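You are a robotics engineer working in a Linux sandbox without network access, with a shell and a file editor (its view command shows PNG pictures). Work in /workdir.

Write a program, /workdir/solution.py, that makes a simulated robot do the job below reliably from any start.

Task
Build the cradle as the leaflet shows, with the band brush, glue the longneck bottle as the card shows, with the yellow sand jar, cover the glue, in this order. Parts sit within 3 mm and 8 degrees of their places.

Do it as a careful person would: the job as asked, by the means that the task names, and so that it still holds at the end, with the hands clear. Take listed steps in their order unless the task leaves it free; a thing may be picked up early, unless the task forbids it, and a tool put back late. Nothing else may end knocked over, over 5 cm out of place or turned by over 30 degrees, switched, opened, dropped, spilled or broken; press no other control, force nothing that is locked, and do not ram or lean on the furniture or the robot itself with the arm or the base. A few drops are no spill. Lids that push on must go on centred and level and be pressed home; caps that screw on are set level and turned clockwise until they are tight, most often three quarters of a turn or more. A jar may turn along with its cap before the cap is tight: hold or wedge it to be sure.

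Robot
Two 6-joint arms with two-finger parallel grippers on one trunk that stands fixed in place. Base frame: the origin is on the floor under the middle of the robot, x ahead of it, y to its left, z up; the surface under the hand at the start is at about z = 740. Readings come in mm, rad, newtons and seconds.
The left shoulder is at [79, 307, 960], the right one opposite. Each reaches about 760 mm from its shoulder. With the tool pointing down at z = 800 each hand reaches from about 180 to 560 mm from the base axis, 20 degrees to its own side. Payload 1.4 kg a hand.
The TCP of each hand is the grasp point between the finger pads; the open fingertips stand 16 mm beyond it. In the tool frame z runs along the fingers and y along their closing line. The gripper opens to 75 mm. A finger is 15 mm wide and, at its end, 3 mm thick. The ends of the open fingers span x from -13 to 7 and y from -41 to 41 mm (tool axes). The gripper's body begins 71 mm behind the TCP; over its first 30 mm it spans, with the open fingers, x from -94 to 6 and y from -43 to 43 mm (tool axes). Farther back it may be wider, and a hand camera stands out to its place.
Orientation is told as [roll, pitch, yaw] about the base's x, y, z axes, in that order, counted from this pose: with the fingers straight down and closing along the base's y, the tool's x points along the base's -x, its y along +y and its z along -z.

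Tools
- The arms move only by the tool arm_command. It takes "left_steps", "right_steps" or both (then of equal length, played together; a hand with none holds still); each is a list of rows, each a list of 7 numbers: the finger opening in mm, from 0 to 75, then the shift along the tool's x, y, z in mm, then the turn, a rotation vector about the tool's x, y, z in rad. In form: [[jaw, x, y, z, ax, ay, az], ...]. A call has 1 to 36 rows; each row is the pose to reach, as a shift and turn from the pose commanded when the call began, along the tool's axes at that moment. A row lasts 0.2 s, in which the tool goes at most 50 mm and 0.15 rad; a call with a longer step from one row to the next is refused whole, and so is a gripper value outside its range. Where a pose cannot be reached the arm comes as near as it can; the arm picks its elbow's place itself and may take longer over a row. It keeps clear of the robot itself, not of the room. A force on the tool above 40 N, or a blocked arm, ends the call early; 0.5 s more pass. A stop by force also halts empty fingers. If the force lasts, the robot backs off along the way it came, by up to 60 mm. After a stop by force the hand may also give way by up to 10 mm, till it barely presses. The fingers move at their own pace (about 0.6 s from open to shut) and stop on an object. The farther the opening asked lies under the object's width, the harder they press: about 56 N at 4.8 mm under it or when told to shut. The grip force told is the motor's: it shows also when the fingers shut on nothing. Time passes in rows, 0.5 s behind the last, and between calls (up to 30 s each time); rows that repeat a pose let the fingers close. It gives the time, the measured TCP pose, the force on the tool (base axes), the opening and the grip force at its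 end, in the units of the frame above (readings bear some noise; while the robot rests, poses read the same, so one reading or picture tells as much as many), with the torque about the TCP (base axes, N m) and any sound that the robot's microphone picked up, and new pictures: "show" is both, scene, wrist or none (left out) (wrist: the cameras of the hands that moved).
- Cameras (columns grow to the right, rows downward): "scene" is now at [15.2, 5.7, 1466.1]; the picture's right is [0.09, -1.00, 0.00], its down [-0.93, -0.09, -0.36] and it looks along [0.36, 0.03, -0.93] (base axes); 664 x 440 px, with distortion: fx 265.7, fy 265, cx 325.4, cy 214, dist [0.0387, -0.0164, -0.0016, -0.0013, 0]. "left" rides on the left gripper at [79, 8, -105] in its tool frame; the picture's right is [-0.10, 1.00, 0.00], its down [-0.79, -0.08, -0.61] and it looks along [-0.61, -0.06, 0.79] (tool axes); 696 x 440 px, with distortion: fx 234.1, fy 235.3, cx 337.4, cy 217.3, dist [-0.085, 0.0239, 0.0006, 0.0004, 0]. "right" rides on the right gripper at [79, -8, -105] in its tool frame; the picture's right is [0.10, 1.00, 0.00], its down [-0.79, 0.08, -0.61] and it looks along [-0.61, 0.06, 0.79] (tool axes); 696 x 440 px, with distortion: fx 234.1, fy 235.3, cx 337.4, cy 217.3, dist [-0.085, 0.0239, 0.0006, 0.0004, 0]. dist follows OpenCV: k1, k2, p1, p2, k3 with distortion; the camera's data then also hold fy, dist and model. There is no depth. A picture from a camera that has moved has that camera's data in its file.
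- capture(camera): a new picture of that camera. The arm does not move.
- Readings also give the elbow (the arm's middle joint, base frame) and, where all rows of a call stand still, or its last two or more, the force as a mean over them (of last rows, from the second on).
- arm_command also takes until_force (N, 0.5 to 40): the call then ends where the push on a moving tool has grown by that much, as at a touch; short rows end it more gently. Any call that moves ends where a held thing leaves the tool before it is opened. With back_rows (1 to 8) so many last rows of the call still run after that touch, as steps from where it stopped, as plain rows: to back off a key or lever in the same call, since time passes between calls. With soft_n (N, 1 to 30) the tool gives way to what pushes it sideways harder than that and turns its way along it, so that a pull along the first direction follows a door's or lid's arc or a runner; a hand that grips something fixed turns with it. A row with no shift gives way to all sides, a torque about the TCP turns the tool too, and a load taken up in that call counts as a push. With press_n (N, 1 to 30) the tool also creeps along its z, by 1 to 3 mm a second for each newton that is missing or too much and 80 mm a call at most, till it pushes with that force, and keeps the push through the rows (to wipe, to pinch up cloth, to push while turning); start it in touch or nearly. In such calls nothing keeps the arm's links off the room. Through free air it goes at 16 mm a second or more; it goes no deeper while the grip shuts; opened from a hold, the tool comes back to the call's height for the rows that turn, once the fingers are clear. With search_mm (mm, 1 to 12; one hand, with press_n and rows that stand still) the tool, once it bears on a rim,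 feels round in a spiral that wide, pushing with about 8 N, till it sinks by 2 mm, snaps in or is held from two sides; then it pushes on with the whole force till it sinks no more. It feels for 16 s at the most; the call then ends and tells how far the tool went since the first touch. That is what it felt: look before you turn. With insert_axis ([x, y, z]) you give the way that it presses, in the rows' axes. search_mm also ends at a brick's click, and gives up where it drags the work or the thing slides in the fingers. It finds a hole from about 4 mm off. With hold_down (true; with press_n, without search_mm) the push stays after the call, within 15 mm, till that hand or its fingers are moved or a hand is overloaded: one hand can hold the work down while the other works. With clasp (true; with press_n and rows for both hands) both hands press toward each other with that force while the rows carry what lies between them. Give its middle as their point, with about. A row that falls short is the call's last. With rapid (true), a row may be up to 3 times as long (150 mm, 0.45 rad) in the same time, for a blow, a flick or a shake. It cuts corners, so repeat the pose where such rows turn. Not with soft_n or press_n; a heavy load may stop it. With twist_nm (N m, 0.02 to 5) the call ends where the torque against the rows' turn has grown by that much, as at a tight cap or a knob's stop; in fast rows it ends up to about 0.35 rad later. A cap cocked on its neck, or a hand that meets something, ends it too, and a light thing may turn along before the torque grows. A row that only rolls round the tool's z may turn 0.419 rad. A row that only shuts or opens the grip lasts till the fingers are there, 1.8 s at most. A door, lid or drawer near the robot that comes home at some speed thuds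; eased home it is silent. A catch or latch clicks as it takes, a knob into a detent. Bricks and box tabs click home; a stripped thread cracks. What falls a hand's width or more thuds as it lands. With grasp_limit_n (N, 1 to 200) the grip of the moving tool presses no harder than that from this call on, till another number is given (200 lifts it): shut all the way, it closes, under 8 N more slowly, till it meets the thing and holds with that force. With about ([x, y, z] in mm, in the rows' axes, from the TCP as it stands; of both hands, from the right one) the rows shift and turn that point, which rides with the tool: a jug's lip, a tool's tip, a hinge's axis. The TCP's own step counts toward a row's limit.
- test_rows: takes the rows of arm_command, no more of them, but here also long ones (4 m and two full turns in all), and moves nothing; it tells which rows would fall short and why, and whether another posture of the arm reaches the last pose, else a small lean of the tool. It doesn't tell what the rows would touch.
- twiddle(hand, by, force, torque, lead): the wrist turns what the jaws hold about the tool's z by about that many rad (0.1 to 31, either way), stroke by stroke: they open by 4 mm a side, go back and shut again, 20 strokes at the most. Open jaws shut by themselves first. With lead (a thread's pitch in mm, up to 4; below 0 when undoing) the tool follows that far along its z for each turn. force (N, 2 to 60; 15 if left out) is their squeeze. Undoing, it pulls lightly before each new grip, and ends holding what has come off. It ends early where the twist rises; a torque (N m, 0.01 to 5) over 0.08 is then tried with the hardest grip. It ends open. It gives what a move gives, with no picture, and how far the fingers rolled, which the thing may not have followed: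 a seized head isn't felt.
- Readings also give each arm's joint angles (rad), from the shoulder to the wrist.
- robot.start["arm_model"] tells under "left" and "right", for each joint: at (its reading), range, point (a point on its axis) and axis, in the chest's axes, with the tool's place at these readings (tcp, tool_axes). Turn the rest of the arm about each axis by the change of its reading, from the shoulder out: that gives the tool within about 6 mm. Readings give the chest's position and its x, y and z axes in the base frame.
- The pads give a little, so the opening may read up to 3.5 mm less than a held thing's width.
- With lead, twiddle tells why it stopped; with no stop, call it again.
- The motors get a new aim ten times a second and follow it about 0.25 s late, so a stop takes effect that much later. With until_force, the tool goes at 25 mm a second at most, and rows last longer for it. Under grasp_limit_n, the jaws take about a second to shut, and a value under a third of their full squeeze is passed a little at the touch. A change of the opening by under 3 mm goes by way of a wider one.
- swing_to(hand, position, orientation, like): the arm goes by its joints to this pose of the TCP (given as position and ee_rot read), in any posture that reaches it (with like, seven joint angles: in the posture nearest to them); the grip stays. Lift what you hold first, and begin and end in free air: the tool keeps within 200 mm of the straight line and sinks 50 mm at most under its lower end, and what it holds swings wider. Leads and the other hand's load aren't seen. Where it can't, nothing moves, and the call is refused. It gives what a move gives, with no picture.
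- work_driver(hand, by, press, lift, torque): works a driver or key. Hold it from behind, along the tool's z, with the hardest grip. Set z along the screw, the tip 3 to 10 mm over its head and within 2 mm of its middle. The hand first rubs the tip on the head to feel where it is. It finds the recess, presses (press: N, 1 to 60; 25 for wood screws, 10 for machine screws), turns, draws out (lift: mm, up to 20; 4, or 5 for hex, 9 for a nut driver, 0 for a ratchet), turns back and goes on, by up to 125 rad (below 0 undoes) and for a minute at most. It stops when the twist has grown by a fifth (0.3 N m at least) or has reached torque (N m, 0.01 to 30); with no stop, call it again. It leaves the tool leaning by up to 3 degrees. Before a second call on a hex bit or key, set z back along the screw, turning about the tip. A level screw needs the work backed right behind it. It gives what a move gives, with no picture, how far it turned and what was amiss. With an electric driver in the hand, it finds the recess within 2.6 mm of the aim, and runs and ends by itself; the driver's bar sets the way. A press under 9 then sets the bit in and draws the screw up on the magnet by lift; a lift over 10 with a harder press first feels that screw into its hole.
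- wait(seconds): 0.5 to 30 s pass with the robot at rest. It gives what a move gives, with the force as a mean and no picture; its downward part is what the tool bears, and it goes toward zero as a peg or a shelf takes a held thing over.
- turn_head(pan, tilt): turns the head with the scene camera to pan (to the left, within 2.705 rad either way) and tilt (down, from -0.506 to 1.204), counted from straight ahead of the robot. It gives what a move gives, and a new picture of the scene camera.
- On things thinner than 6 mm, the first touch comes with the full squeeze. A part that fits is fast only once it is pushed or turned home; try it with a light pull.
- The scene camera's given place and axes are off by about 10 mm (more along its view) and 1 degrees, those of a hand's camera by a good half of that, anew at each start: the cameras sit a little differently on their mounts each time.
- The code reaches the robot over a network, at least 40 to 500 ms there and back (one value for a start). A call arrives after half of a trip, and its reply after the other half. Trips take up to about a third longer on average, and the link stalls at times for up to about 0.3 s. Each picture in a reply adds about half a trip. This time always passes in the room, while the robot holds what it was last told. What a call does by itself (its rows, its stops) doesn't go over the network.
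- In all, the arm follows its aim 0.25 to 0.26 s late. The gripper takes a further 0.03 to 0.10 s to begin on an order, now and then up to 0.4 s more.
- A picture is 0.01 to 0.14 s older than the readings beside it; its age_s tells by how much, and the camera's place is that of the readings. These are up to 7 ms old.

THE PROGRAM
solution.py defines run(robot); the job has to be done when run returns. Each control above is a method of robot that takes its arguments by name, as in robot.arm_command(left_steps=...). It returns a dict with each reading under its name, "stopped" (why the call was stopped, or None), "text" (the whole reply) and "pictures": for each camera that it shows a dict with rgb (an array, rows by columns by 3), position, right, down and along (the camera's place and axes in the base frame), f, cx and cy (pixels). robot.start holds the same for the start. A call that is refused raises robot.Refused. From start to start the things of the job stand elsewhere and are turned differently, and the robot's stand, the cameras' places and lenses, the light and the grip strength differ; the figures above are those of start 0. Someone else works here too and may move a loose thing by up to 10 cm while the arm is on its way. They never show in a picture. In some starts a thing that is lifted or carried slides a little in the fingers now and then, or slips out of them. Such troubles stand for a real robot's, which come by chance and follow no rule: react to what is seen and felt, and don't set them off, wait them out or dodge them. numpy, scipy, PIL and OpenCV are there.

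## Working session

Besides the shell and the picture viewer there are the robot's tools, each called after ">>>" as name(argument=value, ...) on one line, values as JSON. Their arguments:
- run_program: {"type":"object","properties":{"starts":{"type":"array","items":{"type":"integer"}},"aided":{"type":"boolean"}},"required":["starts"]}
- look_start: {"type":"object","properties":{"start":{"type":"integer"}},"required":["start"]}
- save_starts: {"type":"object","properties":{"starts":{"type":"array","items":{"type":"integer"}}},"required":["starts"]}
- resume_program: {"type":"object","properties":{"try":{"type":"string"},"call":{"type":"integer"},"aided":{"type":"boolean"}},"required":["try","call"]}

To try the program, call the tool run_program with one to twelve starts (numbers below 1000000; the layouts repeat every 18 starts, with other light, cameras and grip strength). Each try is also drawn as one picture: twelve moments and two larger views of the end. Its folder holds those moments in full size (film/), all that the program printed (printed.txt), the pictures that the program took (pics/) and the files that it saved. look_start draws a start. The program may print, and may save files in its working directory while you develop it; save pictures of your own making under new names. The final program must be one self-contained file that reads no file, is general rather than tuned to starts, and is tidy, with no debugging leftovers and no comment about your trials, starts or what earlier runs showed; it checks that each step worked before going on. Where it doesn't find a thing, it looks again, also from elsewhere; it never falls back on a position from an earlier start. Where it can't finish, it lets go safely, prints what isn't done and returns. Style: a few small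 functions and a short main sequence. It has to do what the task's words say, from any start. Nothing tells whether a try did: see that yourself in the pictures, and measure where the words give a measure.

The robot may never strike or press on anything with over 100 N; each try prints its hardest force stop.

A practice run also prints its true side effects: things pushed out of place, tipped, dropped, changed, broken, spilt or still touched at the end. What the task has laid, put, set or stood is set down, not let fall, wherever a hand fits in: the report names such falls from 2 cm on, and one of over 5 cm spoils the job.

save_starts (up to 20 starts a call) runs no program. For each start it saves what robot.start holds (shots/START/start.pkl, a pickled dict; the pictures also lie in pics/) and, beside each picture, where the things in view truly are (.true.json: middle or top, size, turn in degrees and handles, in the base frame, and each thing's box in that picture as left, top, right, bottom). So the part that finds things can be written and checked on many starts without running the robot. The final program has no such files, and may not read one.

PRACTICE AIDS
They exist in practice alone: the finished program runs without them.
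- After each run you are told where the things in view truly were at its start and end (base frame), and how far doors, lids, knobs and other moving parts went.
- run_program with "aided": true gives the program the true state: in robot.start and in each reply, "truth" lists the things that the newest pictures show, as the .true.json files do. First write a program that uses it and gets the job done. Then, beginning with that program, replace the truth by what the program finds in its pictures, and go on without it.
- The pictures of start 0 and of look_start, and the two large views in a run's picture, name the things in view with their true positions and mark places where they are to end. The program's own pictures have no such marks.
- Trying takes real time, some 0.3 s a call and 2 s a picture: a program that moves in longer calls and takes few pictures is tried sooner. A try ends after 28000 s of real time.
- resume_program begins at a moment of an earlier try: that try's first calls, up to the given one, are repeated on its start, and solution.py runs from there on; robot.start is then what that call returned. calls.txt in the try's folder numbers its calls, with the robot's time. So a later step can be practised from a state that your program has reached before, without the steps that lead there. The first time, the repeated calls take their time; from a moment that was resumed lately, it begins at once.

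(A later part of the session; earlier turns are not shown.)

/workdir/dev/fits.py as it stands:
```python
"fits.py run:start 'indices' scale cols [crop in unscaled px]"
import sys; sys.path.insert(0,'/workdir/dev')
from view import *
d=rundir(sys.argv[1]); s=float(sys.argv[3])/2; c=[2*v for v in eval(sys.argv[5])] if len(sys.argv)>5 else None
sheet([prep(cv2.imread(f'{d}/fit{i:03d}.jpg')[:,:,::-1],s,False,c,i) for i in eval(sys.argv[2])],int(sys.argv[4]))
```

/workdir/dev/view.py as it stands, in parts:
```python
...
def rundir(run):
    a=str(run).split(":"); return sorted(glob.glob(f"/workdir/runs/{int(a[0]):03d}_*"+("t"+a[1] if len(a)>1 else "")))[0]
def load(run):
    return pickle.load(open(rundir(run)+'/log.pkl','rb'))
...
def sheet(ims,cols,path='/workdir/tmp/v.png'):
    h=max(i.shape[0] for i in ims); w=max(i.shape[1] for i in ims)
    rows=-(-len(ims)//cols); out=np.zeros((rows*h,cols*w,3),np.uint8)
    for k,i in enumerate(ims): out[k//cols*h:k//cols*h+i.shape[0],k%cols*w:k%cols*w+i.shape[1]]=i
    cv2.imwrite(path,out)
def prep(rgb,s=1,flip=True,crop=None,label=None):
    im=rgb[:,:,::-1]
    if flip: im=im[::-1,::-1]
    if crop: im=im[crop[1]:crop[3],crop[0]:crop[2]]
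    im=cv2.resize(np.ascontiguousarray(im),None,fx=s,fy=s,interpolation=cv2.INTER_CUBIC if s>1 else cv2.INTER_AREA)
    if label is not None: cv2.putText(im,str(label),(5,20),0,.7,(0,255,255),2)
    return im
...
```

>>> resume_program(try="011_start23", call=272, aided=true)

```text
start 23: the program ran to its end; ended at 665 s after 48 calls; force stops 0; side effects: cradle right is still touched; picture: runs/012_start23/film.png
truly, at the start (base frame, mm): cradle bed middle [387.0, 42.0, 748.0], turned 87.0 degrees; roller cheek middle [489.0, 447.0, 767.0], turned -87.0 degrees; roller cheek middle [491.0, 392.0, 767.0], turned -87.0 degrees; rubber roller middle [311.0, 406.0, 762.0], turned -48.0 degrees; rubber roller middle [365.0, 409.0, 762.0], turned -48.0 degrees; end stop middle [494.0, 337.0, 789.0], turned -87.0 degrees; neck fork middle [497.0, 277.0, 780.0], turned -87.0 degrees; catch pan middle [349.0, 278.0, 757.0], turned -87.0 degrees; sand guard middle [413.0, 411.0, 794.0], turned -87.0 degrees; longneck bottle middle [543.0, -253.0, 779.0], turned 106.0 degrees; crank cork middle [355.0, -425.0, 751.0], turned 106.0 degrees; band brush middle [470.0, -212.0, 765.0], turned 90.0 degrees; yellow sand jar middle [387.0, -175.0, 779.0], turned 75.0 degrees; glue jar middle [315.0, -280.0, 787.0], turned 110.0 degrees; cradle parts tray middle [418.0, 349.0, 761.0], turned -87.0 degrees; bottle and brush tray middle [515.0, -255.0, 761.0], turned -90.0 degrees
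truly, at the end (base frame, mm): cradle bed middle [387.0, 36.0, 748.0], turned 87.0 degrees; roller cheek middle [381.0, -82.0, 767.0], turned -93.0 degrees; roller cheek middle [385.0, 11.0, 767.0], turned -93.0 degrees; rubber roller middle [359.0, -35.0, 776.0], turned 177.0 degrees; end stop middle [378.0, -125.0, 788.0], turned -89.0 degrees; neck fork middle [392.0, 122.0, 781.0], turned -93.0 degrees; catch pan middle [389.0, 78.0, 757.0], turned -93.0 degrees; sand guard middle [327.0, 80.0, 794.0], turned 87.0 degrees; longneck bottle middle [385.0, 4.0, 809.0], turned -3.0 degrees; crank cork middle [398.0, 166.0, 767.0], turned 173.0 degrees; band brush middle [471.0, -212.0, 765.0], turned 90.0 degrees; yellow sand jar middle [387.0, -176.0, 779.0], turned 75.0 degrees; bottle and brush tray middle [516.0, -255.0, 761.0], turned -90.0 degrees; glue jar middle [315.0, -280.0, 787.0], turned 110.0 degrees; cradle parts tray middle [418.0, 349.0, 761.0], turned -87.0 degrees; next band card middle [768.0, -324.0, 847.0], turned -107.0 degrees
```

```bash
cd /workdir; cut -c1-260 runs/012_start23/out.txt; python3 - <<'E'
import sys; sys.path.insert(0,'dev')
from view import *
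d=rundir('12:23')
sheet([prep(cv2.imread(f'{d}/fit{i:03d}.jpg')[:,:,::-1],.5,False,None,i) for i in (1,2,3,4)],2)
for r in load('12:23')[:14]: print(r['n'],r.get('right_position'),r.get('right_wrist_force'),[(t['name'][:6],t['centre'],t.get('tilt')) for t in r.get('truth') or [] if t['name'] in('crank cork','longneck bottle','end stop','cradle bed')])
E
```

```text
2 None
4 None
5 None
6 None
7 None
8 None
9 None
  fit1 [12 t=598] crank+bed 2 0.31 FAIL moved [-0.  0. -0.  0.  0.  0.] truth [  0.8   6.5 -32.1]
  fit2 [13 t=599] crank+bed 2 0.39 FAIL moved [ 0. -0.  0. -0.  0. -0.] truth [  0.8   6.5 -32.1]
[('end stop', [379.0, -117.0, 792.0], -93.0), ('longneck ', [385.0, 6.0, 809.0], -4.0), ('crank cor', [386.0, 168.0, 767.0], -175.0), ('bottle cr', [757.0, 84.0, 873.0], -75.0)]
knob [144.73  22.45 -19.16] 130.48688341720165 (array([161.83,   7.56, -41.99]), np.float64(169.79823503808547))
  fit3 [16 t=611] crank+bed 2 0.31 FAIL moved [ 0.  0. -0.  0. -0. -0.] truth [  0.8   6.5 -32.1]
knob [144.73  22.45 -19.16] 130.48688341720165 (array([161.83,   7.56, -41.99]), np.float64(169.79823503808547))
  fit4 [18 t=615] crank+bed 2 0.45  moved [ 4.3  1.6 -4.6 -0.6  0.7  5.5] truth [  2.1   3.7 -24.4]
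turn 180.0 (array([161.1 ,   2.51, -39.99]), np.float64(176.41046308949663)) [('cradle be', [387.0, 36.0, 748.0], 87.0), ('neck fork', [392.0, 125.0, 780.0], -93.0), ('longneck ', [385.0, 6.0, 809.0], -3.0)]
turn 270.0 (array([159.1 ,   2.4 , -41.99]), np.float64(176.72478547523548)) [('cradle be', [387.0, 36.0, 748.0], 87.0), ('neck fork', [391.0, 123.0, 781.0], -93.0), ('longneck ', [385.0, 6.0, 809.0], -3.0)]
turn 360.0 (array([160.1 ,   2.46, -41.99]), np.float64(176.65296140989787)) [('cradle be', [387.0, 36.0, 748.0], 87.0), ('neck fork', [391.0, 123.0, 781.0], -93.0), ('longneck ', [385.0, 5.0, 809.0], -3.0)]
turn 450.0 (array([160.1 ,   2.46, -41.99]), np.float64(176.65296140989787)) [('cradle be', [387.0, 36.0, 748.0], 87.0), ('neck fork', [391.0, 123.0, 781.0], -93.0), ('longneck ', [385.0, 5.0, 809.0], -3.0)]
turn 540.0 (array([160.26,  -0.54, -41.99]), np.float64(-179.26288637995964)) [('cradle be', [387.0, 36.0, 748.0], 87.0), ('neck fork', [391.0, 122.0, 781.0], -93.0), ('longneck ', [385.0, 5.0, 809.0], -3.0)]
turn 630.0 (array([161.46,  -4.48, -40.99]), np.float64(-173.75981860554026)) [('cradle be', [387.0, 36.0, 748.0], 87.0), ('neck fork', [392.0, 122.0, 781.0], -93.0), ('longneck ', [385.0, 5.0, 809.0], -3.0)]
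turn 720.0 (array([161.46,  -4.48, -40.99]), np.float64(-173.75981860554026)) [('cradle be', [387.0, 36.0, 748.0], 87.0), ('neck fork', [392.0, 122.0, 781.0], -93.0), ('longneck ', [385.0, 5.0, 809.0], -3.0)]
turn 810.0 (array([162.46,  -4.43, -40.99]), np.float64(-173.83276335075897)) [('cradle be', [387.0, 36.0, 748.0], 87.0), ('neck fork', [392.0, 122.0, 781.0], -93.0), ('longneck ', [385.0, 4.0, 809.0], -3.0)]
CHECKPOINT caged call 38 t 647.4
  easiest grip the brush 4.83
  fit5 [40 t=653] brush+bottle tray 2 0.80  moved [-0.1 -0.8  0.2  0.   0.1 -0.1] truth [-1.4  2.8 -0.2]
  easiest grip the brush 4.77
  fit6 [42 t=656] brush 1 0.90  moved [ 0.1  0.2 -0.1  0.   0.  -0. ] truth [-1.4  2.8 -0.2]
  fit7 [44 t=660] brush 1 0.89  moved [ 0.4 -0.2 -0.1 -0.  -0.1  0.1] truth [-1.4  2.9 -0.2]
Traceback (most recent call last):
  File "solution.py", line 1054, in run
    try: (globals().get('experiment') or _run)(Spy(robot))
         ~~~~~~~~~~~~~~~~~~~~~~~~~~~~~~~~~~~~~^^^^^^^^^^^^
  File "solution.py", line 1088, in experiment
    pick(R,th,[dip(130)]); print('in hand',rel(np.eye(4),th.local),R.opening); R.look().fit(th)
    ~~~~^^^^^^^^^^^^^^^^^
  File "solution.py", line 900, in pick
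    raise Trouble(f"missed the {thing.name}")
<run_path>.Trouble: missed the brush
END calls 48 t 665.0 cpu 3
0 [393.0, 164.6, 811.6] [-0.7, -0.8, -0.2] [('cradle', [387.0, 42.0, 748.0], 0), ('end st', [380.0, -94.0, 789.0], 0), ('longne', [386.0, 27.0, 809.0], 90), ('crank ', [385.0, 183.0, 800.0], 90)]
1 [390.8, 151.1, 808.6] [1.5, 7.5, -2.0] [('cradle', [387.0, 42.0, 748.0], 0), ('end st', [379.0, -99.0, 789.0], 8), ('longne', [385.0, 20.0, 809.0], 90), ('crank ', [380.0, 171.0, 797.0], 89)]
2 [391.0, 149.0, 809.1] [-0.1, 6.1, -1.8] [('cradle', [387.0, 42.0, 748.0], 0), ('end st', [379.0, -100.0, 789.0], 10), ('longne', [385.0, 19.0, 810.0], 90), ('crank ', [380.0, 170.0, 798.0], 89)]
3 [390.6, 147.5, 808.7] [2.3, 9.7, -1.5] [('cradle', [387.0, 42.0, 748.0], 0), ('end st', [379.0, -101.0, 789.0], 11), ('longne', [385.0, 18.0, 810.0], 90), ('crank ', [380.0, 169.0, 798.0], 89)]
4 [390.5, 146.0, 808.2] [2.1, 9.9, -2.4] [('cradle', [387.0, 42.0, 748.0], 0), ('end st', [379.0, -102.0, 790.0], 12), ('longne', [385.0, 17.0, 810.0], 90), ('crank ', [380.0, 168.0, 798.0], 90)]
5 [392.6, 143.2, 807.3] [0.5, 7.2, -2.0] [('cradle', [387.0, 40.0, 748.0], 0), ('end st', [379.0, -105.0, 790.0], 14), ('longne', [386.0, 14.0, 809.0], 90), ('crank ', [382.0, 166.0, 797.0], 90)]
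6 [392.0, 141.2, 806.9] [1.3, 8.8, -1.5] [('cradle', [387.0, 40.0, 748.0], 0), ('end st', [379.0, -108.0, 790.0], 17), ('longne', [386.0, 12.0, 809.0], 90), ('crank ', [382.0, 164.0, 796.0], 90)]
7 [392.4, 137.8, 806.6] [-0.1, 5.8, 0.1] [('cradle', [387.0, 40.0, 748.0], 0), ('end st', [379.0, -112.0, 790.0], 23), ('longne', [387.0, 9.0, 810.0], 90), ('crank ', [382.0, 160.0, 796.0], 91)]
8 [390.9, 145.5, 809.1] [0.4, 0.6, -2.0] [('cradle', [387.0, 36.0, 748.0], 0), ('end st', [379.0, -117.0, 792.0], 24), ('longne', [385.0, 6.0, 809.0], 90), ('crank ', [383.0, 163.0, 797.0], 90)]
9 [391.7, 146.2, 808.7] [0.4, 0.2, -0.3] [('cradle', [387.0, 36.0, 748.0], 0), ('end st', [379.0, -117.0, 792.0], 24), ('longne', [385.0, 6.0, 809.0], 90), ('crank ', [383.0, 164.0, 798.0], 90)]
10 [391.4, 146.3, 808.5] [1.6, 1.5, 0.3] [('cradle', [387.0, 36.0, 748.0], 0), ('end st', [379.0, -117.0, 792.0], 24), ('longne', [385.0, 6.0, 809.0], 90), ('crank ', [386.0, 168.0, 767.0], 90)]
11 [368.9, 135.3, 846.7] [2.5, 4.2, -0.7] [('cradle', [387.0, 36.0, 748.0], 0), ('end st', [379.0, -117.0, 792.0], 24), ('longne', [385.0, 6.0, 809.0], 90), ('crank ', [386.0, 168.0, 767.0], 90)]
12 [368.6, 135.0, 846.5] [3.2, 4.4, -0.6] [('cradle', [387.0, 36.0, 748.0], 0), ('end st', [379.0, -117.0, 792.0], 24), ('longne', [385.0, 6.0, 809.0], 90), ('crank ', [386.0, 168.0, 767.0], 90)]
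13 [368.5, 134.9, 846.6] [1.5, 4.2, 0.6] [('cradle', [387.0, 36.0, 748.0], 0), ('end st', [379.0, -117.0, 792.0], 24), ('longne', [385.0, 6.0, 809.0], 90), ('crank ', [386.0, 168.0, 767.0], 90)]
```

View /workdir/tmp/v.png

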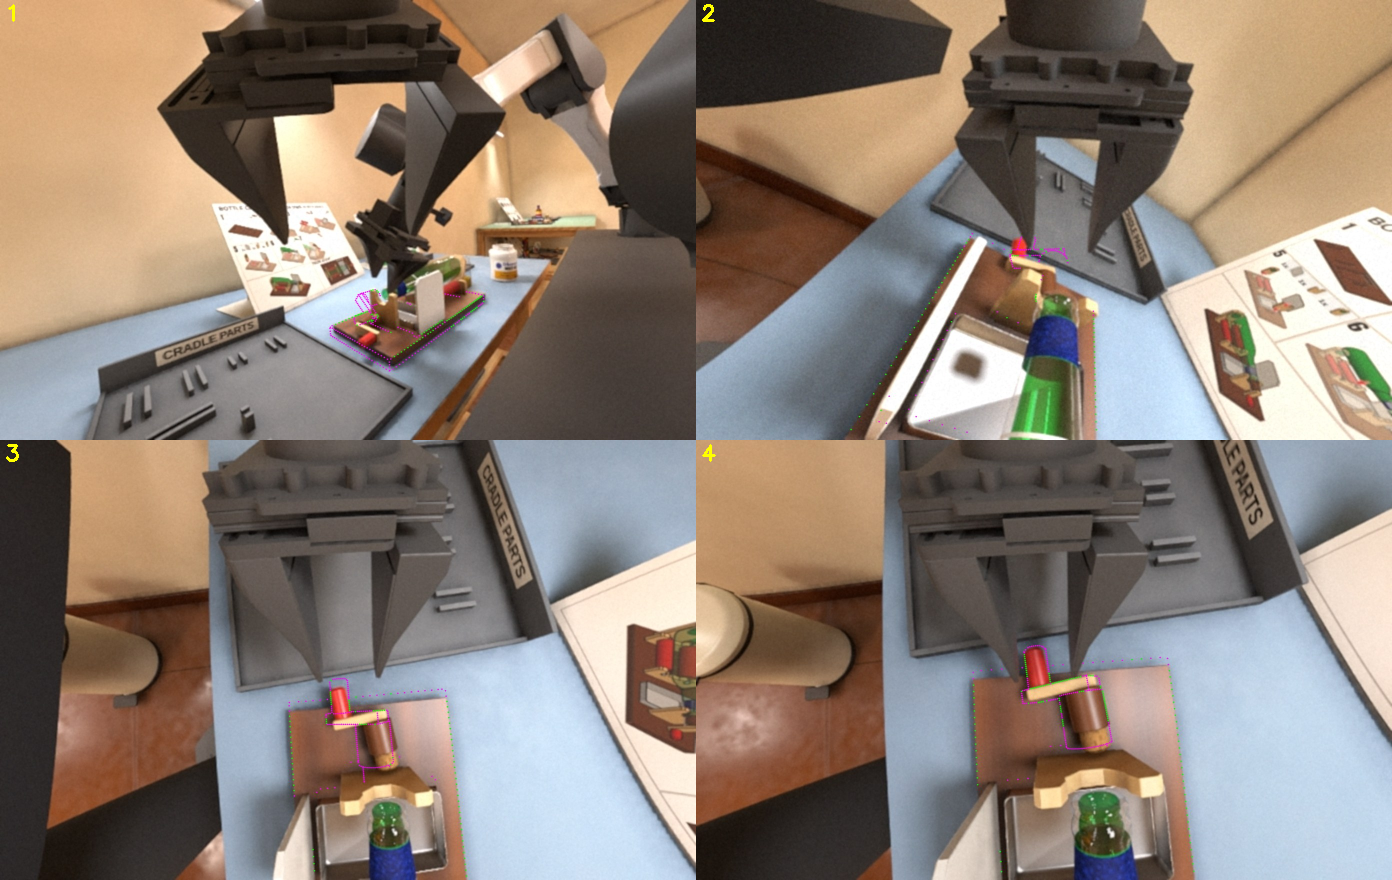

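```bash
cd /workdir
python3 - <<'E'
import sys; sys.path.insert(0,'dev')
from view import *
for r in load('12:23')[43:]: print(r['n'],r.get('right_position'),r.get('right_gripper_width'),r.get('right_finger_force'),r['args'].get('right_steps')[-1][0],[(t['name'][:6],t['centre'],t.get('size')) for t in r.get('truth') or [] if t['name'] in('band brush',)])
E
python3 dev/fits.py 12:23 "[6,7]" 1 2
```

```text
43 [471.1, -214.3, 766.4] 24.0 0.0 23.6 [('band b', [470.0, -212.0, 765.0], [183.0, 10.0, 10.0])]
44 [471.2, -214.2, 766.3] 24.0 0.0 23.6 [('band b', [470.0, -212.0, 765.0], [183.0, 10.0, 10.0])]
45 [473.4, -216.0, 766.6] 24.0 0.1 23.6 [('band b', [470.0, -212.0, 765.0], [183.0, 10.0, 10.0])]
46 [475.0, -215.9, 767.4] 24.0 0.1 23.6 [('band b', [470.0, -212.0, 765.0], [183.0, 10.0, 10.0])]
47 [474.3, -215.3, 767.5] 24.0 0.1 23.6 [('band b', [470.0, -212.0, 765.0], [183.0, 10.0, 10.0])]
48 [473.4, -215.1, 767.3] 16.2 55.2 0.0 [('band b', [471.0, -212.0, 765.0], [183.0, 10.0, 10.0])]
```

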